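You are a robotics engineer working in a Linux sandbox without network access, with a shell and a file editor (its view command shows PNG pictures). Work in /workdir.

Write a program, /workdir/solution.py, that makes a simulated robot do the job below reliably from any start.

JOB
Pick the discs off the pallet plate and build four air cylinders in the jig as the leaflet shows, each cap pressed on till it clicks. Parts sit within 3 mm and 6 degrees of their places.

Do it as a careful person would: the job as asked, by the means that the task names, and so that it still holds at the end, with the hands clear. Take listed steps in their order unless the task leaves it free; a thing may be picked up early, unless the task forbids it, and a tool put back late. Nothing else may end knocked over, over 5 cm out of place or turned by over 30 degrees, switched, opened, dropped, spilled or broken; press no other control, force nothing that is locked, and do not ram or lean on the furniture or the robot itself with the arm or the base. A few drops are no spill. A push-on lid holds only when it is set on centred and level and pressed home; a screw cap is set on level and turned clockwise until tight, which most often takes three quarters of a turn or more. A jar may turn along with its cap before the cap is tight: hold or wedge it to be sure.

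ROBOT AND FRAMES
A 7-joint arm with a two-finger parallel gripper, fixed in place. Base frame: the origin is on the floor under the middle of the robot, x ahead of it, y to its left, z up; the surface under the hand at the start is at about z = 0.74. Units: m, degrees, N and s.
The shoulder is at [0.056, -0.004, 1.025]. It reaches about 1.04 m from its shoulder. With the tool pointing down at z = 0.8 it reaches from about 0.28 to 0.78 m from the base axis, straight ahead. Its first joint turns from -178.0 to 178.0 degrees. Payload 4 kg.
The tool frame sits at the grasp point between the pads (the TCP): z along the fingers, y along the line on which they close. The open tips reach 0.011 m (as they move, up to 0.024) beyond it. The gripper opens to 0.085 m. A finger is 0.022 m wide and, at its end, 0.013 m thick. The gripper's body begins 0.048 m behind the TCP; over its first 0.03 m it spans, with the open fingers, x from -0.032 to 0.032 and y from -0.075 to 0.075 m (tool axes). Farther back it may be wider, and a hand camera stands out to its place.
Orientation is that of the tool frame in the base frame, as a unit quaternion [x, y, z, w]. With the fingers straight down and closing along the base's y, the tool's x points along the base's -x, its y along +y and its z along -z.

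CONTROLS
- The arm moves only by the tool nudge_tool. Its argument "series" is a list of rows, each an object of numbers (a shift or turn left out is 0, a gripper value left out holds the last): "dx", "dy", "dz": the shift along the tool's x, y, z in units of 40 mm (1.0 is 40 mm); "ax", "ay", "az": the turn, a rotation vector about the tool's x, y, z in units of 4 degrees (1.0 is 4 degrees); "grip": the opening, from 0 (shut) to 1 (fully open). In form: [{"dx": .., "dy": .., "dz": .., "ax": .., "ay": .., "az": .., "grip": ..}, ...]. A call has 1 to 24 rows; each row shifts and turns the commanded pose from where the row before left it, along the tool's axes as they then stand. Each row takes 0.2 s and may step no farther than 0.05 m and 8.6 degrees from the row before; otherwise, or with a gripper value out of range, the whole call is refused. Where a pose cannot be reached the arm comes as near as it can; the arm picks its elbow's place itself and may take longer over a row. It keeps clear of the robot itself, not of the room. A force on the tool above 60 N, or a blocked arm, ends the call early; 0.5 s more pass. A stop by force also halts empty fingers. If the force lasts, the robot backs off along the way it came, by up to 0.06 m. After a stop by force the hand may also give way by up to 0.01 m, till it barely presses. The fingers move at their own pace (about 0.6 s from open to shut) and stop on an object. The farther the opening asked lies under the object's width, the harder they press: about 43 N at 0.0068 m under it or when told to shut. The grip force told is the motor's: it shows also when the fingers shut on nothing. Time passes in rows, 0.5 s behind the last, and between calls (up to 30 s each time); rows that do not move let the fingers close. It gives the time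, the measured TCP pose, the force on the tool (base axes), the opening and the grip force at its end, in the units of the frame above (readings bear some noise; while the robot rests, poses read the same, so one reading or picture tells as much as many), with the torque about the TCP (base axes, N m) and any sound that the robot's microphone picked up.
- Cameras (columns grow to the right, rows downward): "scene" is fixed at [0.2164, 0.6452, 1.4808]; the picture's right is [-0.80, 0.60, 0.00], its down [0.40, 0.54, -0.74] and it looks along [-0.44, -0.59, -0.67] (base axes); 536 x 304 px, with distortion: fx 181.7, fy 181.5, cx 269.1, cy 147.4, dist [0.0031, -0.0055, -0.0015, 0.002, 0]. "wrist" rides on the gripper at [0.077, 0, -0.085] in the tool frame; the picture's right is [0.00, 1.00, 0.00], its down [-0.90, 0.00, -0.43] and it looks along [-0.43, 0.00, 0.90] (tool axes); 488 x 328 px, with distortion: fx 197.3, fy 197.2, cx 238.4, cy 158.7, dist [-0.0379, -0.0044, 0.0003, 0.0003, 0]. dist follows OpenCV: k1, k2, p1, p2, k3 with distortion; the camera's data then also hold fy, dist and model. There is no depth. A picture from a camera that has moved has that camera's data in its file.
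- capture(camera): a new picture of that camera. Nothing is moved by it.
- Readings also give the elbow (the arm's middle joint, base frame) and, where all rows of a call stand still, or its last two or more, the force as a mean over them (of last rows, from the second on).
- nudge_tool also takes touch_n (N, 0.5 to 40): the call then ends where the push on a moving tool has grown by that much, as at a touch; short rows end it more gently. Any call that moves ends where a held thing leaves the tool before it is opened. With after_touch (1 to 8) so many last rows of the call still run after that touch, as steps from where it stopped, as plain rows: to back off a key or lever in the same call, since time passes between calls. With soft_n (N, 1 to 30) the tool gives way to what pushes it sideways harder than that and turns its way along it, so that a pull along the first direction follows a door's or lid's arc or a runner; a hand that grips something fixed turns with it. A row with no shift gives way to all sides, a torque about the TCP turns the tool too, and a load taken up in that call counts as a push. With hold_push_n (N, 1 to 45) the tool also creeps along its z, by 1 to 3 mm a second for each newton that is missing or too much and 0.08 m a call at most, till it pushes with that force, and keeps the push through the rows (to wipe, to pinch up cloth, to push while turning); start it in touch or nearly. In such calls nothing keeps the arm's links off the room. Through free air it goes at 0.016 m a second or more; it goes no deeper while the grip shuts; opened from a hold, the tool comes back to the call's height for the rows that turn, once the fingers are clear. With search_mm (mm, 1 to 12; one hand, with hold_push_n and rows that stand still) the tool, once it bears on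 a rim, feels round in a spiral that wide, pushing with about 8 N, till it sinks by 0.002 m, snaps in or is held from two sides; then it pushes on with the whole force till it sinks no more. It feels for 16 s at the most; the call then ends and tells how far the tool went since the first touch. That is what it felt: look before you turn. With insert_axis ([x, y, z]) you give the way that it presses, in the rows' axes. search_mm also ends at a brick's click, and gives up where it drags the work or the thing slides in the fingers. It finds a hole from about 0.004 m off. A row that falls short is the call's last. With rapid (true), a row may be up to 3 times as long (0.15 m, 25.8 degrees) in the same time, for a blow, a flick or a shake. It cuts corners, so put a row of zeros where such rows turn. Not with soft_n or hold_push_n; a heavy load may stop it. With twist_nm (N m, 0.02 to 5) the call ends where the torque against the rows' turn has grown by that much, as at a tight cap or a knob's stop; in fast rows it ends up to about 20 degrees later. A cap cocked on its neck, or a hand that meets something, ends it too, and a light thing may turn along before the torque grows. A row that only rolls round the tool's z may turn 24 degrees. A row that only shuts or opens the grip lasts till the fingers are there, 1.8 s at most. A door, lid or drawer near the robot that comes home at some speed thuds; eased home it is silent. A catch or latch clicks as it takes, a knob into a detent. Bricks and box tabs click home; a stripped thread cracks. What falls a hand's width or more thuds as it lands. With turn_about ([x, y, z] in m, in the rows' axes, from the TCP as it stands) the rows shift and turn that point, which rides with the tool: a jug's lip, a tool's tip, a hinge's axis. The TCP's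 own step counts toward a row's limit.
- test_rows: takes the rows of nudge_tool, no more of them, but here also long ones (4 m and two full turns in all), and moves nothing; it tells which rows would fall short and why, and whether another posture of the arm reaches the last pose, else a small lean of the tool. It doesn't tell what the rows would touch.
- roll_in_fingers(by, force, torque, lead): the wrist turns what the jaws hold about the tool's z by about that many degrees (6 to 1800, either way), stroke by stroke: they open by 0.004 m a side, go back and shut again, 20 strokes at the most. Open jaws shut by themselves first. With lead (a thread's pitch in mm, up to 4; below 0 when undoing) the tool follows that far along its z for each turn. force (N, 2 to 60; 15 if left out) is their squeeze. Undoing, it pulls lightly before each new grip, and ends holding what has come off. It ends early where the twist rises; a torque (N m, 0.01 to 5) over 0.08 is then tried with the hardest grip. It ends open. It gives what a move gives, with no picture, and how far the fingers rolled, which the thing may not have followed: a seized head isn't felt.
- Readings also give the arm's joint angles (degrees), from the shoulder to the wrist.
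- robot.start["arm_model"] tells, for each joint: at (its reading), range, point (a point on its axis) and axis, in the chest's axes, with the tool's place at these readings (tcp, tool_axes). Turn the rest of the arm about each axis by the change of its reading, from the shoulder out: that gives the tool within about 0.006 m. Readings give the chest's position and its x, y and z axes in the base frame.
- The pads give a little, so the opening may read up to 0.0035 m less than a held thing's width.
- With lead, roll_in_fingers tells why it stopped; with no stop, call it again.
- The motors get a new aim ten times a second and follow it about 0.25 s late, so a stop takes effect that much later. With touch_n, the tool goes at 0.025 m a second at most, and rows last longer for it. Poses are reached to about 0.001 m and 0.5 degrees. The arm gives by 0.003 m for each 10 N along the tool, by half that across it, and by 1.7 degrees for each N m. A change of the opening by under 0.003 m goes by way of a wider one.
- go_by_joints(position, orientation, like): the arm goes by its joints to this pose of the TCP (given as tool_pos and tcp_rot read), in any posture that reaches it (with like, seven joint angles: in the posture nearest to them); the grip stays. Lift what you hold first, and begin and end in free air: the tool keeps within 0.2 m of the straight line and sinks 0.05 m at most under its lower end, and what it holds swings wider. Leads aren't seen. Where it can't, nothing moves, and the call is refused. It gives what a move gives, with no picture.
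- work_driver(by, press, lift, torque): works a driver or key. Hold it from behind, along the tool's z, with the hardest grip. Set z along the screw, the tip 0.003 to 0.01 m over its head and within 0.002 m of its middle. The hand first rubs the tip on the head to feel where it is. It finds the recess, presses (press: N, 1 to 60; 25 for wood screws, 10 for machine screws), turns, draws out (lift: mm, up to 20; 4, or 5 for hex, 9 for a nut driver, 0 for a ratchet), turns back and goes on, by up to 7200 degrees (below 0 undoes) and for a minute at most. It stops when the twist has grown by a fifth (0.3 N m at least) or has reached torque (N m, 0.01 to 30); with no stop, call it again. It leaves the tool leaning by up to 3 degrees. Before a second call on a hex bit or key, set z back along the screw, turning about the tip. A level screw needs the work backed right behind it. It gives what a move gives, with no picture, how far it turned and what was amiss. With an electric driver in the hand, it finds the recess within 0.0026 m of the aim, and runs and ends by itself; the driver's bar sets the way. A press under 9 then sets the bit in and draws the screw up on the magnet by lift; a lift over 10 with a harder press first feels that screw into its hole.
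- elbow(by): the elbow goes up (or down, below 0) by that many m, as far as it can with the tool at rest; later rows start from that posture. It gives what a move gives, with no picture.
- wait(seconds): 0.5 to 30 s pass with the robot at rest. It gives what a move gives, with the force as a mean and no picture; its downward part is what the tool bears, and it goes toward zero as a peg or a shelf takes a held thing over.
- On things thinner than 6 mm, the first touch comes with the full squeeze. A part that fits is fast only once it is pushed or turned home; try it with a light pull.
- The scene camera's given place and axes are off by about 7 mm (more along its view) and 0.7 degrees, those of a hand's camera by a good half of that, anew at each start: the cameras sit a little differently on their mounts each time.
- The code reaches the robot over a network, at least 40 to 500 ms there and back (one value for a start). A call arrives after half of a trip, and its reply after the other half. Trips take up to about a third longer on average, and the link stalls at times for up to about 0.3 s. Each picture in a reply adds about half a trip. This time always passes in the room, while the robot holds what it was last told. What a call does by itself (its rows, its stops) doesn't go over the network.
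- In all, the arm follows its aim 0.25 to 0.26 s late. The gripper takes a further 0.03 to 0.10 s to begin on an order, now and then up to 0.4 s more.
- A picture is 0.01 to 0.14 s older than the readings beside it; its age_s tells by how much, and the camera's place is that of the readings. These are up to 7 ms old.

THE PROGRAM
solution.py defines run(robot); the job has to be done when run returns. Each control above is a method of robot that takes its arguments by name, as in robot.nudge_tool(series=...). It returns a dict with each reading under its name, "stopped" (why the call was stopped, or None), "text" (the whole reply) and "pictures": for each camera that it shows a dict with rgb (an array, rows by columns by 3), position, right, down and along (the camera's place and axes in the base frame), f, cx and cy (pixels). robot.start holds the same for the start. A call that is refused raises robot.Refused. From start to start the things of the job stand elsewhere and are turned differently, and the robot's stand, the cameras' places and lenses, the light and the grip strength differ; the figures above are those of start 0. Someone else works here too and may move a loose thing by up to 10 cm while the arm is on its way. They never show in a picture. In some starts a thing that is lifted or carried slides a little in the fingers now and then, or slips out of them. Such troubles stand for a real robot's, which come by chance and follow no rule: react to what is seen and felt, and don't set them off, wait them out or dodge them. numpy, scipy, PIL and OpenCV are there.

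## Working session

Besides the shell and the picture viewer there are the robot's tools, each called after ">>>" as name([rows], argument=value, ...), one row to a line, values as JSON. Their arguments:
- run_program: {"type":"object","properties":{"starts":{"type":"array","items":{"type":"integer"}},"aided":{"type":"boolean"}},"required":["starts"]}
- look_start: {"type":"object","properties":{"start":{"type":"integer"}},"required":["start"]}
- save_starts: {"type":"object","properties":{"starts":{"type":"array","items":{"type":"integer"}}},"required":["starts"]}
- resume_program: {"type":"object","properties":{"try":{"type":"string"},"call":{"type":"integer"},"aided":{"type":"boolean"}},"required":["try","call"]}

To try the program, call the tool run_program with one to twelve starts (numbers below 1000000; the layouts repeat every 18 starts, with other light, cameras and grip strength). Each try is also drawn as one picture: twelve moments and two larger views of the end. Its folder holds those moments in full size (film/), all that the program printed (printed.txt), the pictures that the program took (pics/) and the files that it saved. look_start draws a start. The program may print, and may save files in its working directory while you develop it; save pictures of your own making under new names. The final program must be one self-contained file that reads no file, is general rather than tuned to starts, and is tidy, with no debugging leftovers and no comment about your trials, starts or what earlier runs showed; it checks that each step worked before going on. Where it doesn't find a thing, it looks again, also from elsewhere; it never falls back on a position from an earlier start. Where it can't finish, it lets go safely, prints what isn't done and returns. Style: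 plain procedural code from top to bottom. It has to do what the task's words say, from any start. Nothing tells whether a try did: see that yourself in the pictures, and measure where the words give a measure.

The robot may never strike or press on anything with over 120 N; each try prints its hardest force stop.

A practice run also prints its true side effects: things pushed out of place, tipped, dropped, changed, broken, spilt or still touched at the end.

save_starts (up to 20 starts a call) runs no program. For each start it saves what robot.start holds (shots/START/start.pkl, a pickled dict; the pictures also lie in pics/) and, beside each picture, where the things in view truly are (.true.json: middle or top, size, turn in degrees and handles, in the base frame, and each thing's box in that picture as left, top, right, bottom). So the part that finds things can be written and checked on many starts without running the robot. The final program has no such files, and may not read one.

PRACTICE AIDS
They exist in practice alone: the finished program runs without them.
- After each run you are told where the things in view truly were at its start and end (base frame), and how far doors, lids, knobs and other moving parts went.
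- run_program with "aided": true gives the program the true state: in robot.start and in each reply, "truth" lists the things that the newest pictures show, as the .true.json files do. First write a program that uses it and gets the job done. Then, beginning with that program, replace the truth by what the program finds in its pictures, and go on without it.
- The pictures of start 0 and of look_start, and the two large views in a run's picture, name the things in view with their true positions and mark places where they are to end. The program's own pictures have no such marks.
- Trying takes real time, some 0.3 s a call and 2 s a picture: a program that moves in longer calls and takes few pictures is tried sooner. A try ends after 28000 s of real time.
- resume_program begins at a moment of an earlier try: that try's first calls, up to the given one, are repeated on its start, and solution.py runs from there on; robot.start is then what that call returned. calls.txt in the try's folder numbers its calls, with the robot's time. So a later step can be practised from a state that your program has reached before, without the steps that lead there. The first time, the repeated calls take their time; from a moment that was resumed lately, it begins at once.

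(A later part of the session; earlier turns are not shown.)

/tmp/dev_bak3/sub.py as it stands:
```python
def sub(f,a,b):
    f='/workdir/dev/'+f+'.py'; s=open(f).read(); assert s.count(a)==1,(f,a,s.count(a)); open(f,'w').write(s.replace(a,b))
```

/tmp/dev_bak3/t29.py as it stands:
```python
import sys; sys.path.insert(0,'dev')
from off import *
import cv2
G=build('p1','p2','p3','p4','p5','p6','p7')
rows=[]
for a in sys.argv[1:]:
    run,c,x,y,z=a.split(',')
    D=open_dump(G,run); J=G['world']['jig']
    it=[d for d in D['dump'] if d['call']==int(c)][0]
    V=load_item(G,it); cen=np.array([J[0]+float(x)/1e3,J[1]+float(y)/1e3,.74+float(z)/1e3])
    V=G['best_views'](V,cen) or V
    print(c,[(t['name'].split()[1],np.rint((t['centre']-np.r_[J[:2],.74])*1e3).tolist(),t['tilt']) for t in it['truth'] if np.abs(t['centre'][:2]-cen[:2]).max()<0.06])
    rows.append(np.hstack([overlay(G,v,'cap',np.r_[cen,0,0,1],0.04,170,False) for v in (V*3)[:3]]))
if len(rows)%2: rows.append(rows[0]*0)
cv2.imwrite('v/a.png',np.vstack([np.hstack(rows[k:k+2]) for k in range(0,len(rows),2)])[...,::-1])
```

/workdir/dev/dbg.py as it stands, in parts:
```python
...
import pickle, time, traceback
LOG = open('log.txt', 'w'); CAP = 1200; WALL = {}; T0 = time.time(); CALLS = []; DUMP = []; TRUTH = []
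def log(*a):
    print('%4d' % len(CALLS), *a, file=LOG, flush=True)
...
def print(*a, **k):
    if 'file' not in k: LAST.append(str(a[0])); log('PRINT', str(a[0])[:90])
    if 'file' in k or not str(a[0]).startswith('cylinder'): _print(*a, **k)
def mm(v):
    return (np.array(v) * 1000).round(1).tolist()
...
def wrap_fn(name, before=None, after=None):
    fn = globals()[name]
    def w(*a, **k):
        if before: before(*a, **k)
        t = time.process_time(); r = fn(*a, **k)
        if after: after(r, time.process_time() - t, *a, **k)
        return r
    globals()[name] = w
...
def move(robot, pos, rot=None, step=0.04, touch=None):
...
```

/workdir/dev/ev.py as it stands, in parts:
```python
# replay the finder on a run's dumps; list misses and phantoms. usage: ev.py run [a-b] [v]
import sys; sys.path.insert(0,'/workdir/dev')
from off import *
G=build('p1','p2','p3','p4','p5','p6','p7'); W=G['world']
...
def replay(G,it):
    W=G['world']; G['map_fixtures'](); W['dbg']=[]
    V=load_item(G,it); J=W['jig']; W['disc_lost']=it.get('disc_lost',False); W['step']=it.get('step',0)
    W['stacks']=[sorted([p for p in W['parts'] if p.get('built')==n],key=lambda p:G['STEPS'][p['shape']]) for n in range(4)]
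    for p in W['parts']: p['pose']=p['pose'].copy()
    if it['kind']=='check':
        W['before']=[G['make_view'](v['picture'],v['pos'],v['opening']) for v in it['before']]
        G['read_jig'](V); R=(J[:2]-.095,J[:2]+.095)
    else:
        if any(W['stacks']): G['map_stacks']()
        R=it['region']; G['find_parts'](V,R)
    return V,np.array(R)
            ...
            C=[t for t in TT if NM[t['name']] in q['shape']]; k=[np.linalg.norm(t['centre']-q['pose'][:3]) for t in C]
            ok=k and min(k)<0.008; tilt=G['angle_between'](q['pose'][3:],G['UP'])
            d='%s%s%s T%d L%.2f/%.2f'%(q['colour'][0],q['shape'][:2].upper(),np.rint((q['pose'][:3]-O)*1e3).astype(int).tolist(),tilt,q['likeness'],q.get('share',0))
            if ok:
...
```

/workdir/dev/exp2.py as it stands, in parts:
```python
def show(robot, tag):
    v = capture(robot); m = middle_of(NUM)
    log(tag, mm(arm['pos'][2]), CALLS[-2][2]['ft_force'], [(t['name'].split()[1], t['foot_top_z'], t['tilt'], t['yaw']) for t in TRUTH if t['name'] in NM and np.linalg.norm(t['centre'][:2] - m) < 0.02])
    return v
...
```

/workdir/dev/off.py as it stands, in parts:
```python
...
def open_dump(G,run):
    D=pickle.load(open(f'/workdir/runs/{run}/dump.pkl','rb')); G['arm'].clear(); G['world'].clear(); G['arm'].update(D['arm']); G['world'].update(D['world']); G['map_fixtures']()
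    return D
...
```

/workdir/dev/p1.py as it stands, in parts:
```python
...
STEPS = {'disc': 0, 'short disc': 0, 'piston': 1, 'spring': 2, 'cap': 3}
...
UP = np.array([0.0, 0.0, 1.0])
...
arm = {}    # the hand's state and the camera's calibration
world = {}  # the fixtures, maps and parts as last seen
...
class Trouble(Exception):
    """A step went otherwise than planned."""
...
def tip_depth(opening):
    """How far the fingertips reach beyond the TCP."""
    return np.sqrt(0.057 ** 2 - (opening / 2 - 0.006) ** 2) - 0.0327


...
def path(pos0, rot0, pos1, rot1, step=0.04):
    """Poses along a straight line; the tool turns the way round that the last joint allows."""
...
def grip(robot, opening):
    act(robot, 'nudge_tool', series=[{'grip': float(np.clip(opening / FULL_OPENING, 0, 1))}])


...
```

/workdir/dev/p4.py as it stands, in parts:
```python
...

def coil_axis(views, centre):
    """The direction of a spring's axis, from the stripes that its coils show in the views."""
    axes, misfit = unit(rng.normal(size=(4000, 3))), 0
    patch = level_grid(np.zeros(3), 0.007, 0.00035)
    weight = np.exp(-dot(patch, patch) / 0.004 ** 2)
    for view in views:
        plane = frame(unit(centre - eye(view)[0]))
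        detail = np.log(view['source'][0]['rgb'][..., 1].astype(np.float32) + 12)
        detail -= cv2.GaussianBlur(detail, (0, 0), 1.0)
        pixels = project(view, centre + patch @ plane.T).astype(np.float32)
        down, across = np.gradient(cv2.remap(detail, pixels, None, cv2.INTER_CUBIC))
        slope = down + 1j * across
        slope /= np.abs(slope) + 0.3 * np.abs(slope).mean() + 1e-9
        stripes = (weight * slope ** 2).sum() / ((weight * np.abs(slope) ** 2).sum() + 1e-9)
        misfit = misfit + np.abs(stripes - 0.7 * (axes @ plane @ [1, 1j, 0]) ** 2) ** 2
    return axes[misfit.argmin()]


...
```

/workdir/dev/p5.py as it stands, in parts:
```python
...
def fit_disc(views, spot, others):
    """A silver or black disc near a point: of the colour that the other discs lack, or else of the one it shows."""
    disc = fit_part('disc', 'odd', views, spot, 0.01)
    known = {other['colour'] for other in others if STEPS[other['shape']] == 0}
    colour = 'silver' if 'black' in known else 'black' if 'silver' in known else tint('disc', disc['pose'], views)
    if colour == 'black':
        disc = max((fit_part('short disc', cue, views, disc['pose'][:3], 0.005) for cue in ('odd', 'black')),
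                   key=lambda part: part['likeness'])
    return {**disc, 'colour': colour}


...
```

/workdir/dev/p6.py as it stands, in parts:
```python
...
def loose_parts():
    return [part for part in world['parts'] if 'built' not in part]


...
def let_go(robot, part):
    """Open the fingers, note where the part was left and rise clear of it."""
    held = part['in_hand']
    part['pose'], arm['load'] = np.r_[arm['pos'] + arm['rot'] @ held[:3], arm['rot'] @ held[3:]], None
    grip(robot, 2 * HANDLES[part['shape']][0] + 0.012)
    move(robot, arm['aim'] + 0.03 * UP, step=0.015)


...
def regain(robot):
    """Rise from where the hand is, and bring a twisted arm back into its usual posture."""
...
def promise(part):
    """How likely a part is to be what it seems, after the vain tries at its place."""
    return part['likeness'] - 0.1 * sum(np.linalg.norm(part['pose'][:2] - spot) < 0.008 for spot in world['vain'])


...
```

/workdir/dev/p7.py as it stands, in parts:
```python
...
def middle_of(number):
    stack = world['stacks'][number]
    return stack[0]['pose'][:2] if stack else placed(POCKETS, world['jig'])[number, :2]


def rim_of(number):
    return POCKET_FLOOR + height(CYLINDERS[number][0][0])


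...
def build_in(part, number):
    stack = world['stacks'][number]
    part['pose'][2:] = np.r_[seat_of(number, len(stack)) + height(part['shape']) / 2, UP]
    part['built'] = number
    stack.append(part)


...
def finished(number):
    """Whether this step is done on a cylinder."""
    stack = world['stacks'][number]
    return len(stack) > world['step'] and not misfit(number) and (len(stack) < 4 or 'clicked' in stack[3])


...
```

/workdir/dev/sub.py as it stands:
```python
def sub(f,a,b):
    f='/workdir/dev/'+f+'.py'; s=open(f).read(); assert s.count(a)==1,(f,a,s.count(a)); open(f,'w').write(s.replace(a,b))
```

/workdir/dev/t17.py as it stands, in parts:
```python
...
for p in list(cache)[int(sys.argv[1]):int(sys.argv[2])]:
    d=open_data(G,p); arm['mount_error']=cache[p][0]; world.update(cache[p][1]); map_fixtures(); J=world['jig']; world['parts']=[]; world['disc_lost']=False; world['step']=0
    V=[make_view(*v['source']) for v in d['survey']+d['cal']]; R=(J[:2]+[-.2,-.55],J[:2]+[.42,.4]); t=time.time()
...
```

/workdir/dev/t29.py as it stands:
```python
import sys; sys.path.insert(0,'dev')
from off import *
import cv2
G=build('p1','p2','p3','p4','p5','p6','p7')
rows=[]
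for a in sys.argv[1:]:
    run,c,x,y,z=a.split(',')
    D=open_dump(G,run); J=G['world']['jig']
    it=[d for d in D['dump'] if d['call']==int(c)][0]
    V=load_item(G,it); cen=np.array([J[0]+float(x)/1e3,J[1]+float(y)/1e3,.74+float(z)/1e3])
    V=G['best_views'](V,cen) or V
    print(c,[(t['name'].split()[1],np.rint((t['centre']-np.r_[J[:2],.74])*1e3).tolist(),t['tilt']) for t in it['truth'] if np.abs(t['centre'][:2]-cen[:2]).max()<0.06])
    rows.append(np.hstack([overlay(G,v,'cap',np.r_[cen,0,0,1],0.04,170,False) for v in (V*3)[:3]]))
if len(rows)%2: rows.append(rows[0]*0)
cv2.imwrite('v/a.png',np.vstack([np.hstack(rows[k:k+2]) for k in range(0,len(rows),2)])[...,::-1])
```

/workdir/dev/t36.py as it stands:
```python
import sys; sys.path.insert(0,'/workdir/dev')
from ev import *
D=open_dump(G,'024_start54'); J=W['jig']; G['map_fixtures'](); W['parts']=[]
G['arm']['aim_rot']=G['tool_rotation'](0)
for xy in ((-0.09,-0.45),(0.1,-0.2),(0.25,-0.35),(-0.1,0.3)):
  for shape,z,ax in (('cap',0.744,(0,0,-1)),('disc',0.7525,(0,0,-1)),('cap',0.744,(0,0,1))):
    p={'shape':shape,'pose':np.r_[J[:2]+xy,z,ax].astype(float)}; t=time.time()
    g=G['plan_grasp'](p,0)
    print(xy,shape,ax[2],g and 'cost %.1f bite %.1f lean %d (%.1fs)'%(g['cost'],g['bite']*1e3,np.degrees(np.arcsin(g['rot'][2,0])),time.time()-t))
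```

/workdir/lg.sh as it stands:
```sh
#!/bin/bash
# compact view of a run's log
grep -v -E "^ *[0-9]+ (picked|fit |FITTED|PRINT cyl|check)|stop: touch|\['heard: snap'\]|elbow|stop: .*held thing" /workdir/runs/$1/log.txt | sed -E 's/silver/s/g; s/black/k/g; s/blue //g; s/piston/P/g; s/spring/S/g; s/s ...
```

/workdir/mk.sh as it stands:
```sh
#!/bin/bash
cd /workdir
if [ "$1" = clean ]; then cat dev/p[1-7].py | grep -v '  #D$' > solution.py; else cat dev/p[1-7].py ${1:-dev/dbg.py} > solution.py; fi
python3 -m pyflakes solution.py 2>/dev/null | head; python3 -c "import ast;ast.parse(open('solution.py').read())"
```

>>> resume_program(try="025_start68", call=189, aided=true)

```text
start 68: the program crashed; ended at 545 s after 145 calls; force stops 0; side effects: cyl cap4 is still touched; picture: runs/027_start68/film.png
truly, at the start (base frame, m): cylinder disc middle [0.609, 0.333, 0.798], turned -90.0 degrees; rod piston middle [0.8, -0.176, 0.755], turned 92.0 degrees; cylinder disc middle [0.671, 0.207, 0.797], turned -90.0 degrees; rod piston middle [0.747, -0.081, 0.755], turned -47.0 degrees; cylinder disc middle [0.671, 0.333, 0.798], turned -90.0 degrees; rod piston middle [0.649, -0.387, 0.755], turned -162.0 degrees; return spring middle [0.636, -0.183, 0.753], turned -127.0 degrees; cylinder disc middle [0.609, 0.207, 0.798], turned -90.0 degrees; rod piston middle [0.864, -0.198, 0.755], turned 107.0 degrees; return spring middle [0.67, -0.084, 0.745], turned 25.0 degrees; cylinder cap middle [0.575, -0.102, 0.744], turned 36.0 degrees; cylinder cap middle [0.75, -0.362, 0.748], turned -80.0 degrees; cylinder cap middle [0.658, -0.24, 0.752], turned 90.0 degrees; cylinder cap middle [0.64, -0.015, 0.761], turned -122.0 degrees; pallet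 plate middle [0.64, 0.27, 0.767], turned 0.0 degrees
truly, at the end (base frame, m): cylinder disc middle [0.609, 0.333, 0.798], turned -90.0 degrees; rod piston middle [0.8, -0.176, 0.755], turned 92.0 degrees; return spring middle [0.757, 0.056, 0.745], turned 145.0 degrees; cylinder disc middle [0.561, -0.018, 0.767], turned -82.0 degrees; rod piston middle [0.747, -0.081, 0.755], turned -47.0 degrees; return spring middle [0.71, 0.058, 0.745], turned 160.0 degrees; cylinder disc middle [0.637, 0.057, 0.768], turned -142.0 degrees; rod piston middle [0.649, -0.387, 0.755], turned -162.0 degrees; return spring middle [0.636, -0.183, 0.753], turned -127.0 degrees; cylinder disc middle [0.562, 0.059, 0.768], turned -105.0 degrees; rod piston middle [0.864, -0.198, 0.755], turned 107.0 degrees; return spring middle [0.67, -0.084, 0.745], turned 25.0 degrees; cylinder cap middle [0.575, -0.102, 0.744], turned 36.0 degrees; cylinder cap middle [0.75, -0.362, 0.748], turned -80.0 degrees; cylinder cap middle [0.658, -0.24, 0.752], turned 90.0 degrees; cylinder cap middle [0.637, -0.018, 0.76], turned -124.0 degrees
([2.4, 3.4, -1.0], 4)
L0 u2.0 p0.0: t-1.2 z-0.1 w39.6 F0 g3 w39.6 ([2.4, 4.4, 12.0], 6)
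L0 u4.0 p0.0: t-1.6 z0.1 w39.6 F0 g10 w39.6 ([1.4, 3.4, 12.0], 2)
L0 u7.5 p0.0: t-1.4 z0.4 w39.4 F0 g22 w39.4 ([1.4, 3.4, 12.0], 7)
L0 u4.0 p-0.5: t-1.3 z0.9 w36.4 F-1 g0 w36.4 ([0.4, 0.4, -2.0], 0)
L30 u2.0 p0.0: t-1.3 z0.2 w39.1 F1 g1 w39.1 ([0.4, 1.4, 10.0], 2)
L30 u4.0 p0.0: t-1.2 z0.5 w38.9 F-0 g8 w38.9 ([-0.6, -0.6, 12.0], 1)
L30 u7.5 p0.0: t-1.2 z1.8 w32.8 F6 g2 w32.2 ([0.4, -1.6, 5.0], 24)
L30 u4.0 p-0.5: t-1.0 z0.1 w38.7 F2 g6 w38.7 ([-0.6, 0.4, 10.0], 1)
L45 u2.0 p0.0: t-0.7 z0.1 w39.2 F0 g1 w39.2 ([0.4, 0.4, 12.0], 4)
L45 u4.0 p0.0: t-1.1 z0.3 w39.0 F-0 g9 w39.0 ([-0.6, 0.4, 9.0], 1)
L45 u7.5 p0.0: t-0.7 z-0.0 w39.0 F2 g20 w39.0 ([0.4, -0.6, 10.0], 2)
L45 u4.0 p-0.5: t-0.9 z0.1 w39.2 F0 g9 w39.2 ([-0.6, 1.4, 10.0], 2)
Traceback (most recent call last):
  File "solution.py", line 1524, in run
    move(robot,base+0.002*UP,rot,0.003,touch=3); grip(robot,0.052); move(robot,base+0.03*UP,rot)
    ~~~~^^^^^^^^^^^^^^^^^^^^^^^^^^^^^^^^^^^^^^^
  File "solution.py", line 232, in move
    raise Trouble(stopped or 'the arm fell short of its aim')
<run_path>.Trouble: stopped in row 4: the held thing left the tool; the commanded pose is now the measured one
```

```bash
cd /workdir; python3 - <<'E'
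import sys; sys.path.insert(0,'dev')
from sub import sub
sub('p6',"""    sinking = tip_depth(width) - tip_depth(grasp['opening'])
""","""    sinking = (tip_depth(grasp['opening']) - tip_depth(width)) * rot[2, 2]
""")
sub('p6',"""        move(robot, arm['aim'] + (sinking - 0.001 * shallow) * UP, rot)
    grip(robot, width - 0.0075)
""","""        move(robot, arm['aim'] + sinking * UP, rot)
    grip(robot, width - (0.004 if shallow else 0.0075))
""")
sub('p6',"""    \"\"\"Grip a part and lift it.\"\"\"""","""    \"\"\"Grip a part and lift it; a shallow grasp goes down to what the part lies on and squeezes gently.\"\"\"""")
sub('p6',"rot, 0.003, touch=3):\n        if arm['pos'][2] > pos[2] + 0.003","rot, 0.002 if shallow else 0.003, touch=3):\n        if arm['pos'][2] > pos[2] + 0.003")
sub('p6',"""+ 100 * (bite < 0.0002)
""","""+ 100 * (bite < 0.0002)
                + 10 * (bite < 0.002) * (np.abs(lean) < 35)
""")
sub('p7',"""    in_the_way = [part for part in loose_parts()
                  if np.linalg.norm(part['pose'][:2] - middle_of(number)) < 0.041 and promise(part) > 0.15]
""","""    in_the_way = [part for part in loose_parts() if np.linalg.norm(part['pose'][:2] - middle_of(number)) < 0.041
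                  and (promise(part) > 0.15 or part['likeness'] > 0.33)]
""")
sub('p7',"""    for _ in range(24):
        if finished(number) or world['searches'] > 3:
            return
""","""    for attempt in range(30):
        if not troubled and (finished(number) or world['searches'] > 3 or attempt > 24):
            return
""")
sub('p7',"< entry - 0.003:","< entry - 0.002:")
sub('p5',"""            if room and part['likeness'] > least:
""","""            leniency = 0.025 * world['searches'] * (STEPS[part['shape']] == world['step'])
            if room and part['likeness'] > least - leniency:
""")
sub('p7',"step=0, disc_lost","step=0, searches=0, disc_lost")
E
sed -i "s/W\['dbg'\]=\[\]$/W['dbg']=[]; W['searches']=0/" dev/ev.py; sed -i "s/world\['step'\]=0/world['step']=0; world['searches']=0/" dev/t17.py
sed -n '/^  94 grasp/,/TROUBLE/p' runs/025_start68/log.txt | cut -c1-140
for r in 67 80 58 66; do echo "== $r"; ./lg.sh 025_start$r 170 | grep -E "TROUBLE|SEARCH|set down|MISS|d0|END" ; done
```

```text
  94 grasp black short disc [71, 188, 57] T0 L0.44 err[-0.2, 0.4, 0.0] T0 -> cost 0.3 direct 1 bite 11.0 open 54 yaw 45 lean 0 roll 0 (3.4s)
  99 picked width 40.3 in hand [0.5, -0.0, 21.3] joints [22.0, 56.0, 8.0, 54.0, -7.0, 70.0, 30.0]
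  99 fit short disc 2
 103     stop: touch [561.6, -19.6, 793.4] [0.7, 0.5, -0.3] 40.3
 105     stop: touch [563.1, -19.9, 794.4] [-0.1, 0.6, -0.7] 40.3
 107     stop: touch [563.2, -17.2, 794.0] [0.2, -0.3, 0.4] 40.3
 109     stop: touch [560.0, -16.8, 794.3] [0.0, -0.5, 0.7] 40.3
 111     stop: touch [560.4, -18.6, 793.2] [1.5, 2.0, -1.3] 40.3
 113     stop: touch [559.9, -20.9, 794.3] [0.5, 0.7, 0.8] 40.3
 115     stop: touch [563.3, -20.1, 794.4] [0.1, 0.8, 0.4] 40.3
 115 PRINT cylinder 2, short disc: the short disc did not go in
 115 TROUBLE cylinder 2, short disc: the short disc did not go in [563.3, -20.1, 794.4] 40.3 [1.0, 43.0, 6.0, 94.0, -6.0, 44.0, 52.0]
== 67
 117 grasp s D [71,312,59] L0.22 err[0.4,-1,0.5] -> cost 4.1 d0 bite 9.4 yaw 59 lean 20
 126 TROUBLE c3,D: the held thing left the  [499.5,375.5,810.5] 31.9 [23,46,-16,89,-7,36,62]
 321 TROUBLE c1,S: the held thing left th [741.2,98.6,790.2] 6.5 [15,67,24,42,-23,74,-119]
 356 grasp s S [108,-431,6] L0.37 err[-0.2,-0.1,0.5] -> cost 4.5 d0 bite 6.6 yaw -22 lean 20
 367 set down s S [-41,-450,5] L0.37
 381 grasp s S [253,-274,6] L0.35 err[-0.5,-0.8,0.5] -> cost 5.7 d0 bite 6.2 yaw 22 lean 39
 396 set down s S [-119,-269,5] L0.35
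 407 grasp s S [162,-181,9] T44 L0.28 err[-1.7,0.5,0.2] T35 -> cost 8.5 d0 bite 2.7 yaw -12 lean 14
 419 TROUBLE c1,S: the held thing left th [492.7,-125.2,797.2] 7.2 [-8,58,17,70,-12,85,10]
 518 find 3v  MISS S [-119,-201,8] T90
 527 find 3v cap [-88,-91,14] T42 L0.47 MISS S [-119,-201,8] T90
 528 SEARCH BENCH
 603 grasp s S [-119,-201,8] T90 L0.25 err[0.5,-0.4,-0.5] T90 -> cost 6.0 d0 bite 4.7 yaw 0 lean -29
 616 set down s S [-119,-209,5] L0.25
 726 grasp cap [158,146,4] L0.40 err[-0.3,-0.4,0] -> cost 5.8 d0 bite 5.7 yaw 22 lean 10
 739 set down cap [-101,269,4] L0.40
 743 TROUBLE c2,cap: the arm fell short of its aim [772.7,-263.6,804.4] 85.2 [-39,64,-28,58,6,39,43]
 755 grasp cap [200,-328,4] L0.41 err[0.1,-0.9,0] -> cost 6.8 d0 bite 4.7 yaw 7 lean 29
 771 set down cap [-42,-450,4] L0.41
 814 grasp cap [-89,-91,14] T43 L0.39 err[-0.4,-0.4,-0.3] T46 -> cost 5.4 d0 bite 6.3 yaw -118 lean -3
 829 set down cap [-120,-150,4] L0.39
== 80
 113 grasp s D [72,313,59] L0.31 err[0.2,-0.3,0.5] -> cost 4.1 d0 bite 9.4 yaw 59 lean 20
 126 set down s D [-89,309,12] L0.31
 262 grasp k P [278,-345,16] L0.51 err[-0.1,-0,0.5] -> cost 5.9 d0 bite 6.7 yaw -22 lean 50
 278 set down k P [-110,-390,15] L0.51
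 351 grasp s S [216,-225,6] L0.43 err[0.6,0.1,0.5] -> cost 5.3 d0 bite 6.2 yaw 7 lean 39
 367 set down s S [-109,-390,5] L0.43
 434 grasp s S [186,-328,6] L0.38 err[-0.1,-1.1,0.5] -> cost 5.5 d0 bite 6.2 yaw 0 lean 39
 450 set down s S [-108,-390,5] L0.38
 532 grasp cap [123,-6,4] L0.42 err[0.2,-0.3,0] -> cost 5.7 d0 bite 5.7 yaw 22 lean 10
 546 set down cap [-89,170,4] L0.42
 629 grasp cap [136,63,4] L0.42 err[-0.1,-0.5,0] -> cost 5.7 d0 bite 5.7 yaw 0 lean 10
 645 set down cap [-88,229,4] L0.42
== 58
 132 TROUBLE c3,D: the D did not go in [539.2,54.8,798.5] 39.3 [-10,44,-26,97,25,45,92]
 140 set down s D [-100,240,12] L0.25
 543 set down cap [-99,241,4] L0.45
 590 grasp cap [-98,2,15] T48 L0.36 err[-0.4,-0.2,-0] T50 -> cost 7.9 d0 bite 6.3 yaw 15 lean -3 roll 16
 604 set down cap [-121,-300,4] L0.36
== 66
  65 find 17v s S [127,-140,8] T90 L0.36 | s S [-51,-169,6] L0.21 MISS P [-55,-342,20] T33
 173 grasp k P [298,-280,16] L0.47 err[-0,0.5,0.5] -> cost 5.6 d0 bite 6.7 yaw 14 lean 50
 188 set down k P [-60,-438,15] L0.47
 243 grasp s P [-55,-342,21] T31 L0.32 err[0.6,-0,0.7] T33 -> cost 4.4 d0 bite 10.8 yaw 0 lean 1
 255 set down s P [-121,-360,15] L0.32
 396 grasp s S [127,-140,8] T90 L0.27 err[-0.5,-0.4,0.5] T90 -> cost 7.5 d0 bite 4.6 yaw 90 lean -29
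 410 set down s S [-122,-358,5] L0.27
 553 grasp cap [184,-396,4] L0.43 err[0.2,-0.7,0] -> cost 7.1 d0 bite 4.7 yaw -29 lean 29
 568 set down cap [-63,-437,4] L0.43
```

```bash
cd /workdir; python3 - <<'E'
import sys; sys.path.insert(0,'dev')
from sub import sub
sub('p7',"""        if arm['pos'][2] - origin[2] < entry - 0.002:
            break
""","""        depth = entry + origin[2] - arm['pos'][2]
        if depth > (0.003 if step else -0.0015):
            break
""")
sub('p7',"""    let_go(robot, part)
    build_in(part, number)

""","""    let_go(robot, part)
    if not step and depth < 0.004:
        seat_disc(robot, number)
    build_in(part, number)


def seat_disc(robot, number):
    \"\"\"Push a disc that was let go on its pocket's bevel down with the fingertips, and feel that it is home.\"\"\"
    opening = 0.024
    home = np.r_[middle_of(number), rim_of(number) + tip_depth(opening)]
    grip(robot, opening)
    move(robot, home + 0.012 * UP)
    move(robot, home - 0.004 * UP, step=0.002, touch=6)
    gap = arm['pos'][2] - home[2]
    regain(robot)
    if gap > 0.0015:
        raise Trouble('the disc is not down in its pocket')

""")
E
./lg.sh 025_start67 200 | sed -n '/^ 407 /,/^ 640 /p' | head -24; python3 dev/ev.py 025_start67 420-610 v | cut -c1-250 | grep -v " c 4"; python3 dev/t29.py 025_start67,518,-119,-201,8 025_start67,527,-119,-201,8 | cut -c1-100
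```

```text
 407 find 3v s S [162,-181,9] T44 L0.28
 407 grasp s S [162,-181,9] T44 L0.28 err[-1.7,0.5,0.2] T35 -> cost 8.5 d0 bite 2.7 yaw -12 lean 14
 419 TROUBLE c1,S: the held thing left th [492.7,-125.2,797.2] 7.2 [-8,58,17,70,-12,85,10]
 433 find 3v cap [-88,-91,13] T42 L0.44 | s S [-119,-268,6] L0.39 | s S [-118,-201,6] L0.23
 444 find 3v s S [-120,-268,6] L0.40
 444 grasp s S [-120,-268,6] L0.40 err[-0.6,0.4,0.5] -> cost 0.2 d1 bite 7.5 yaw -75
 469 find 3v s S [-42,-449,6] L0.37
 469 grasp s S [-42,-449,6] L0.37 err[-0.4,0.7,0.5] -> cost 0.0 d1 bite 7.5 yaw -150
 496 find 3v s S [142,30,6] L0.41
 496 grasp s S [142,30,6] L0.41 err[-0.3,0.5,0.5] -> cost 1.3 d1 bite 7.5 yaw -119
 518 find 3v  MISS S [-119,-201,8] T90
 527 find 3v cap [-88,-91,14] T42 L0.47 MISS S [-119,-201,8] T90
 528 SEARCH BENCH
 578 find 15v cap [-89,-91,14] T43 L0.41 | s S [-116,-197,8] T84 L0.41 | s S [-70,-95,8] T23 L0.30
 593 find 4v cap [-89,-91,14] T43 L0.41 | s S [-70,-95,8] T23 L0.30
 593    tests 1sp* 0.41/0.53 s 2sp* 0.39/0.47 s 3sp* 0.25/0.28 s 4sp 0.16/0.09 s
 603 find 3v s S [-119,-201,8] T90 L0.25
 603 grasp s S [-119,-201,8] T90 L0.25 err[0.5,-0.4,-0.5] T90 -> cost 6.0 d0 bite 4.7 yaw 0 lean -29
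 616 set down s S [-119,-209,5] L0.25
 634 find 3v cap [-88,-91,14] T44 L0.38
 644 find 3v s S [-119,-209,5] L0.25 | cap [-89,-91,13] T42 L0.40
 654 find 3v s S [-119,-210,6] L0.44
 654 grasp s S [-119,-210,6] L0.44 err[0.4,0,0.5] T180 -> cost 0.0 d1 bite 7.5 yaw -127
 680    tests 1sp* 0.42/0.55 s 2sp* 0.38/0.44 s 3sp* 0.26/0.30 s 4sp* 0.47/0.61 s
433 f 3 bCA[-88,-91,13] T42 L0.44/0.00 e0.7 T46 | sSP[-119,-268,6] T0 L0.39/0.00 e1.1 T0 | sSP[-117,-201,6] T0 L0.23/0.00 e3.0 T90
444 f 3 sSP[-120,-268,6] T0 L0.40/0.00 e0.8 T0
469 f 3 sSP[-41,-449,6] T0 L0.37/0.00 e1.0 T0
496 f 3 sSP[142,30,6] T0 L0.41/0.00 e0.8 T0
518 f 3 MISS spring[-119,-201,8] T90
527 f 3 bCA[-88,-91,14] T43 L0.47/0.00 e0.6 T46 | MISS spring[-119,-201,8] T90
578 f 15 bCA[37,-291,14] T6 L0.49/0.00 e0.9 T6 | bCA[158,145,4] T0 L0.46/0.00 e1.2 T0 | bCA[200,-328,4] T0 L0.44/0.00 e0.7 T0 | bCA[-89,-91,14] T43 L0.41/0.00 e0.8 T46 | !sSP[-116,-197,8] T84 L0.41/0.00 | !sSP[-72,-95,6] T0 L0.25/0.00
603 f 3 sSP[-119,-201,8] T90 L0.22/0.00 e0.8 T90
518 [('spring', [-119.0, -201.0, 8.0], 90)]
527 [('spring', [-119.0, -201.0, 8.0], 90)]
```

View /workdir/v/a.png

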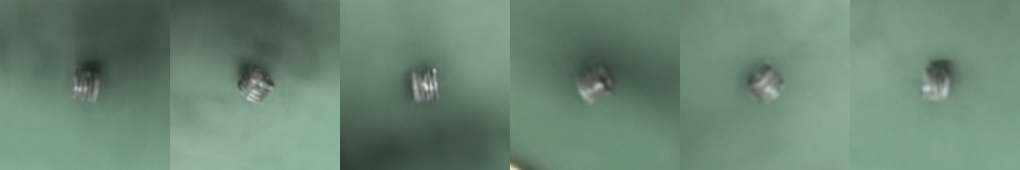

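```bash
cd /workdir; cat > dev/t39.py <<'E'
import sys; sys.path.insert(0,'/workdir/dev')
from ev import *
def wrapf(name,show):
    f=G[name]
    def g(*a,**k):
        r=f(*a,**k); r=list(r) if name=='stains' else r; show(r,*a); return r
    G[name]=g
wrapf('stains',lambda r,v,cue,s,reg,rad,lev: cue=='odd' and print('  stains',[(np.rint((p-O)*1e3)[:2].tolist(),round(float(s),2)) for p,s in r]))
wrapf('fit_part',lambda r,shape,*a: shape!='cap' and print('  ',shape,np.rint((r['pose'][:3]-O)*1e3).tolist(),'T%d L%.2f'%(G['angle_between'](r['pose'][3:],G['UP']),r['likeness'])))
wrapf('coil_axis',lambda r,*a: print('   coil',np.round(r,2)))
D=open_dump(G,sys.argv[1]); J=W['jig']; O=np.r_[J[:2],.74]
for it in D['dump']:
    if str(it['call']) in sys.argv[2:]: print(it['call']); replay(G,it)
E
python3 dev/t39.py 025_start67 433 518 527 603
```

```text
433
  stains [([-119.0, -269.0], 0.85), ([-117.0, -201.0], 0.83), ([-65.0, -91.0], 0.47), ([-43.0, -153.0], 0.34)]
   piston [-123.0, -264.0, 16.0] T0 L-0.03
   coil [-0.08 -0.1   0.99]
   spring [-119.0, -268.0, 6.0] T0 L0.39
   piston [-111.0, -199.0, 16.0] T0 L-0.06
   coil [ 0.42 -0.03 -0.91]
   spring [-117.0, -201.0, 6.0] T0 L0.23
   piston [-66.0, -92.0, 10.0] T112 L0.15
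   piston [-34.0, -163.0, 18.0] T11 L0.05
518
  stains [([-120.0, -201.0], 0.8)]
   piston [-111.0, -198.0, 16.0] T0 L-0.07
   coil [-0.93  0.02 -0.36]
   spring [-119.0, -201.0, 8.0] T90 L0.19
527
  stains [([-118.0, -199.0], 0.85), ([-44.0, -153.0], 0.33), ([-68.0, -97.0], 0.31)]
   piston [-115.0, -205.0, 16.0] T0 L-0.06
   coil [-0.68  0.01  0.73]
   spring [-118.0, -200.0, 6.0] T0 L0.19
   piston [-32.0, -163.0, 16.0] T0 L0.04
   piston [-58.0, -85.0, 38.0] T0 L0.11
603
  stains [([-120.0, -201.0], 0.82)]
   piston [-119.0, -207.0, 16.0] T0 L-0.08
   coil [-0.97  0.02 -0.25]
   spring [-119.0, -201.0, 8.0] T90 L0.25
```

```bash
cd /workdir; python3 - <<'E'
import sys; sys.path.insert(0,'dev')
from sub import sub
sub('p5',"""            candidates.append({**spring, 'colour': 'silver', 'likeness': spring['likeness'] + min(share - 0.78, 0) / 2})
""","""            spring['likeness'] += min(share - 0.78, 0) / 2 + 0.06 * (share > 0.76 and piston['likeness'] < 0.08)
            candidates.append({**spring, 'colour': 'silver'})
""")
E
sed -i 's/CAP = 1200/CAP = 1300/' dev/dbg.py; cat >> dev/dbg.py <<'E'
wrap_fn('seat_disc', lambda robot, n: log('SEAT DISC', mm(arm['pos'])), lambda r, t, robot, n: log('seated', mm(CALLS[-3][2]['tool_pos'][2] - tip_depth(0.024) - rim_of(n))))
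E
./mk.sh; python3 dev/t36.py | head -3
```

```text
(-0.09, -0.45) cap -1 cost 21.2 bite 1.9 lean -40 (3.3s)
(-0.09, -0.45) disc -1 cost 11.8 bite 11.0 lean -50 (3.1s)
(-0.09, -0.45) cap 1 cost 0.0 bite 6.5 lean 0 (3.7s)
```

>>> run_program(starts=[68,56,73,75,63,71], aided=true)

```text
start 68: the program ran to its end; ended at 1537 s after 809 calls; force stops 0; side effects: none; picture: runs/028_start68/film.png
truly, at the start (base frame, m): cylinder disc middle [0.609, 0.333, 0.798], turned -90.0 degrees; rod piston middle [0.8, -0.176, 0.755], turned 92.0 degrees; cylinder disc middle [0.671, 0.207, 0.797], turned -90.0 degrees; rod piston middle [0.747, -0.081, 0.755], turned -47.0 degrees; cylinder disc middle [0.671, 0.333, 0.798], turned -90.0 degrees; rod piston middle [0.649, -0.387, 0.755], turned -162.0 degrees; return spring middle [0.636, -0.183, 0.753], turned -127.0 degrees; cylinder disc middle [0.609, 0.207, 0.798], turned -90.0 degrees; rod piston middle [0.864, -0.198, 0.755], turned 107.0 degrees; return spring middle [0.67, -0.084, 0.745], turned 25.0 degrees; cylinder cap middle [0.575, -0.102, 0.744], turned 36.0 degrees; cylinder cap middle [0.75, -0.362, 0.748], turned -80.0 degrees; cylinder cap middle [0.658, -0.24, 0.752], turned 90.0 degrees; cylinder cap middle [0.64, -0.015, 0.761], turned -122.0 degrees; pallet plate middle [0.64, 0.27, 0.767], turned 0.0 degrees
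truly, at the end (base frame, m): cylinder disc middle [0.638, -0.019, 0.768], turned -81.0 degrees; rod piston middle [0.638, -0.019, 0.776], turned 144.0 degrees; cylinder disc middle [0.562, -0.017, 0.767], turned -90.0 degrees; rod piston middle [0.638, 0.056, 0.776], turned -46.0 degrees; cylinder disc middle [0.639, 0.057, 0.768], turned -79.0 degrees; rod piston middle [0.563, -0.017, 0.776], turned -176.0 degrees; cylinder disc middle [0.562, 0.058, 0.768], turned -108.0 degrees; rod piston middle [0.563, 0.059, 0.776], turned -170.0 degrees; cylinder cap middle [0.639, 0.057, 0.781], turned 29.0 degrees; cylinder cap middle [0.563, 0.058, 0.781], turned -81.0 degrees; cylinder cap middle [0.562, -0.017, 0.781], turned 100.0 degrees; cylinder cap middle [0.638, -0.019, 0.781], turned -111.0 degrees; pallet plate middle [0.64, 0.27, 0.767], turned 0.0 degrees; leaflet middle [0.899, 0.095, 0.873], turned -92.0 degrees
All four cylinders are built.

start 56: the program ran to its end; ended at 1061 s after 579 calls; force stops 0; side effects: none; picture: runs/028_start56/film.png
truly, at the start (base frame, m): cylinder disc middle [0.509, 0.383, 0.798], turned -90.0 degrees; rod piston middle [0.722, -0.25, 0.755], turned -56.0 degrees; return spring middle [0.567, -0.128, 0.753], turned 89.0 degrees; cylinder disc middle [0.571, 0.257, 0.797], turned -90.0 degrees; rod piston middle [0.545, -0.184, 0.763], turned -151.0 degrees; return spring middle [0.564, -0.309, 0.747], turned 178.0 degrees; cylinder disc middle [0.571, 0.383, 0.798], turned -90.0 degrees; rod piston middle [0.508, -0.329, 0.755], turned -94.0 degrees; return spring middle [0.595, 0.106, 0.745], turned 85.0 degrees; cylinder disc middle [0.509, 0.257, 0.798], turned -90.0 degrees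; rod piston middle [0.648, -0.065, 0.755], turned -19.0 degrees; return spring middle [0.456, -0.181, 0.753], turned 32.0 degrees; cylinder cap middle [0.569, -0.056, 0.744], turned -28.0 degrees; cylinder cap middle [0.618, 0.019, 0.744], turned -139.0 degrees; cylinder cap middle [0.627, -0.358, 0.744], turned 94.0 degrees; cylinder cap middle [0.42, -0.245, 0.744], turned -7.0 degrees
truly, at the end (base frame, m): cylinder disc middle [0.538, 0.032, 0.768], turned -90.0 degrees; rod piston middle [0.538, 0.032, 0.776], turned -4.0 degrees; cylinder disc middle [0.461, 0.032, 0.767], turned -91.0 degrees; rod piston middle [0.539, 0.106, 0.776], turned -150.0 degrees; cylinder disc middle [0.539, 0.107, 0.768], turned -119.0 degrees; rod piston middle [0.461, 0.032, 0.776], turned -49.0 degrees; cylinder disc middle [0.463, 0.107, 0.768], turned -105.0 degrees; rod piston middle [0.463, 0.107, 0.776], turned -18.0 degrees; cylinder cap middle [0.463, 0.107, 0.781], turned -22.0 degrees; cylinder cap middle [0.539, 0.107, 0.781], turned -141.0 degrees; cylinder cap middle [0.538, 0.032, 0.781], turned 95.0 degrees; cylinder cap middle [0.461, 0.032, 0.781], turned -20.0 degrees; pallet plate middle [0.54, 0.32, 0.767], turned 0.0 degrees; leaflet middle [0.804, 0.03, 0.873], turned -90.0 degrees
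All four cylinders are built.

start 73: the program ran to its end; ended at 1017 s after 569 calls; force stops 0; side effects: none; picture: runs/028_start73/film.png
truly, at the start (base frame, m): cylinder disc middle [0.609, 0.333, 0.798], turned -90.0 degrees; rod piston middle [0.497, -0.211, 0.755], turned 3.0 degrees; return spring middle [0.687, -0.238, 0.753], turned -42.0 degrees; cylinder disc middle [0.671, 0.207, 0.797], turned -90.0 degrees; rod piston middle [0.611, -0.32, 0.763], turned -141.0 degrees; return spring middle [0.58, -0.219, 0.753], turned -148.0 degrees; cylinder disc middle [0.671, 0.333, 0.798], turned -90.0 degrees; rod piston middle [0.641, -0.199, 0.763], turned 173.0 degrees; return spring middle [0.453, -0.021, 0.745], turned 167.0 degrees; cylinder disc middle [0.609, 0.207, 0.798], turned -90.0 degrees; rod piston middle [0.468, -0.076, 0.755], turned 91.0 degrees; return spring middle [0.679, -0.095, 0.745], turned 98.0 degrees; cylinder cap middle [0.773, -0.041, 0.744], turned -32.0 degrees; cylinder cap middle [0.765, -0.293, 0.749], turned -33.0 degrees; cylinder cap middle [0.519, -0.33, 0.744], turned -168.0 degrees; cylinder cap middle [0.688, -0.137, 0.752], turned 114.0 degrees
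truly, at the end (base frame, m): cylinder disc middle [0.638, -0.018, 0.768], turned -84.0 degrees; rod piston middle [0.563, 0.057, 0.776], turned 3.0 degrees; cylinder disc middle [0.561, -0.017, 0.767], turned -90.0 degrees; rod piston middle [0.64, 0.057, 0.776], turned -150.0 degrees; cylinder disc middle [0.639, 0.057, 0.768], turned -99.0 degrees; rod piston middle [0.561, -0.018, 0.776], turned 173.0 degrees; cylinder disc middle [0.562, 0.058, 0.768], turned -105.0 degrees; rod piston middle [0.639, -0.018, 0.776], turned 92.0 degrees; cylinder cap middle [0.638, -0.018, 0.781], turned 26.0 degrees; cylinder cap middle [0.639, 0.057, 0.781], turned 42.0 degrees; cylinder cap middle [0.562, 0.058, 0.781], turned -169.0 degrees; cylinder cap middle [0.561, -0.017, 0.781], turned 121.0 degrees; pallet plate middle [0.64, 0.27, 0.767], turned 0.0 degrees; leaflet middle [0.914, 0.02, 0.873], turned -90.0 degrees
All four cylinders are built.

start 75: the program ran to its end; ended at 1112 s after 608 calls; force stops 0; side effects: none; picture: runs/028_start75/film.png
truly, at the start (base frame, m): cylinder disc middle [0.559, 0.283, 0.798], turned -90.0 degrees; rod piston middle [0.639, -0.136, 0.755], turned -34.0 degrees; cylinder disc middle [0.621, 0.157, 0.797], turned -90.0 degrees; rod piston middle [0.748, -0.425, 0.755], turned -7.0 degrees; return spring middle [0.584, -0.227, 0.753], turned -136.0 degrees; cylinder disc middle [0.621, 0.283, 0.798], turned -90.0 degrees; rod piston middle [0.533, -0.337, 0.763], turned 73.0 degrees; return spring middle [0.408, -0.133, 0.745], turned -91.0 degrees; cylinder disc middle [0.559, 0.157, 0.798], turned -90.0 degrees; rod piston middle [0.588, -0.35, 0.763], turned 87.0 degrees; return spring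 middle [0.607, -0.278, 0.753], turned -58.0 degrees; cylinder cap middle [0.693, 0.073, 0.744], turned 23.0 degrees; cylinder cap middle [0.683, -0.05, 0.744], turned 78.0 degrees; cylinder cap middle [0.484, -0.409, 0.744], turned 47.0 degrees; cylinder cap middle [0.428, -0.152, 0.744], turned 77.0 degrees; pallet plate middle [0.59, 0.22, 0.767], turned 0.0 degrees
truly, at the end (base frame, m): cylinder disc middle [0.588, -0.069, 0.768], turned -90.0 degrees; rod piston middle [0.513, 0.008, 0.776], turned -22.0 degrees; cylinder disc middle [0.512, -0.068, 0.767], turned -82.0 degrees; rod piston middle [0.512, -0.068, 0.776], turned 90.0 degrees; cylinder disc middle [0.588, 0.007, 0.768], turned -113.0 degrees; rod piston middle [0.589, 0.007, 0.776], turned 73.0 degrees; cylinder disc middle [0.513, 0.008, 0.768], turned -107.0 degrees; rod piston middle [0.588, -0.069, 0.776], turned 112.0 degrees; cylinder cap middle [0.512, -0.068, 0.781], turned 17.0 degrees; cylinder cap middle [0.513, 0.008, 0.781], turned 55.0 degrees; cylinder cap middle [0.588, -0.069, 0.781], turned 84.0 degrees; cylinder cap middle [0.588, 0.007, 0.781], turned 80.0 degrees; pallet plate middle [0.59, 0.22, 0.767], turned 0.0 degrees; leaflet middle [0.846, 0.094, 0.873], turned -94.0 degrees
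All four cylinders are built.

start 63: the program ran to its end; ended at 1013 s after 543 calls; force stops 0; side effects: none; picture: runs/028_start63/film.png
truly, at the start (base frame, m): cylinder disc middle [0.459, 0.383, 0.798], turned -90.0 degrees; rod piston middle [0.541, -0.157, 0.763], turned -51.0 degrees; return spring middle [0.377, 0.19, 0.745], turned 74.0 degrees; cylinder disc middle [0.521, 0.257, 0.797], turned -90.0 degrees; rod piston middle [0.315, -0.052, 0.755], turned -55.0 degrees; return spring middle [0.692, -0.174, 0.745], turned 108.0 degrees; cylinder disc middle [0.521, 0.383, 0.798], turned -90.0 degrees; rod piston middle [0.464, -0.174, 0.763], turned -37.0 degrees; return spring middle [0.504, -0.344, 0.745], turned -47.0 degrees; cylinder disc middle [0.459, 0.257, 0.798], turned -90.0 degrees; rod piston middle [0.627, -0.099, 0.755], turned -158.0 degrees; cylinder cap middle [0.45, -0.365, 0.744], turned 133.0 degrees; cylinder cap middle [0.625, -0.277, 0.744], turned 83.0 degrees; cylinder cap middle [0.363, -0.313, 0.744], turned -56.0 degrees; cylinder cap middle [0.349, -0.138, 0.744], turned 121.0 degrees
truly, at the end (base frame, m): cylinder disc middle [0.412, 0.108, 0.768], turned -104.0 degrees; rod piston middle [0.413, 0.108, 0.776], turned -48.0 degrees; cylinder disc middle [0.413, 0.033, 0.767], turned -93.0 degrees; rod piston middle [0.413, 0.033, 0.776], turned -26.0 degrees; cylinder disc middle [0.488, 0.107, 0.768], turned -105.0 degrees; rod piston middle [0.488, 0.107, 0.776], turned -38.0 degrees; cylinder disc middle [0.487, 0.032, 0.768], turned -90.0 degrees; rod piston middle [0.487, 0.032, 0.776], turned -158.0 degrees; cylinder cap middle [0.487, 0.032, 0.781], turned 132.0 degrees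; cylinder cap middle [0.413, 0.033, 0.779], turned 81.0 degrees; cylinder cap middle [0.488, 0.107, 0.781], turned -40.0 degrees; cylinder cap middle [0.412, 0.108, 0.781], turned 122.0 degrees; pallet plate middle [0.49, 0.32, 0.767], turned 0.0 degrees; leaflet middle [0.764, 0.07, 0.873], turned -90.0 degrees
All four cylinders are built.

start 71: the program ran to its end; ended at 1102 s after 586 calls; force stops 0; side effects: none; picture: runs/028_start71/film.png
truly, at the start (base frame, m): cylinder disc middle [0.609, 0.233, 0.798], turned -90.0 degrees; rod piston middle [0.462, -0.293, 0.755], turned 92.0 degrees; return spring middle [0.662, -0.272, 0.753], turned -139.0 degrees; cylinder disc middle [0.671, 0.107, 0.797], turned -90.0 degrees; rod piston middle [0.63, -0.465, 0.755], turned 15.0 degrees; return spring middle [0.548, -0.472, 0.745], turned -107.0 degrees; cylinder disc middle [0.671, 0.233, 0.798], turned -90.0 degrees; rod piston middle [0.467, -0.143, 0.755], turned -76.0 degrees; return spring middle [0.762, -0.157, 0.745], turned -38.0 degrees; cylinder disc middle [0.609, 0.107, 0.798], turned -90.0 degrees; rod piston middle [0.709, -0.216, 0.755], turned 128.0 degrees; return spring middle [0.769, -0.43, 0.747], turned 83.0 degrees; cylinder cap middle [0.54, -0.414, 0.746], turned -48.0 degrees; cylinder cap middle [0.748, 0.002, 0.744], turned 37.0 degrees; cylinder cap middle [0.63, -0.351, 0.752], turned -37.0 degrees; cylinder cap middle [0.604, -0.277, 0.752], turned 82.0 degrees
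truly, at the end (base frame, m): cylinder disc middle [0.638, -0.119, 0.768], turned -85.0 degrees; rod piston middle [0.561, -0.042, 0.776], turned 92.0 degrees; cylinder disc middle [0.561, -0.118, 0.767], turned -90.0 degrees; rod piston middle [0.638, -0.043, 0.776], turned -27.0 degrees; cylinder disc middle [0.637, -0.043, 0.768], turned -120.0 degrees; rod piston middle [0.561, -0.118, 0.776], turned -70.0 degrees; cylinder disc middle [0.561, -0.042, 0.768], turned -111.0 degrees; rod piston middle [0.638, -0.119, 0.776], turned 145.0 degrees; cylinder cap middle [0.561, -0.118, 0.781], turned -43.0 degrees; cylinder cap middle [0.637, -0.043, 0.781], turned 42.0 degrees; cylinder cap middle [0.561, -0.042, 0.781], turned -36.0 degrees; cylinder cap middle [0.638, -0.119, 0.781], turned 73.0 degrees; pallet plate middle [0.64, 0.17, 0.767], turned 0.0 degrees; leaflet middle [0.903, -0.055, 0.873], turned -87.0 degrees
All four cylinders are built.
```

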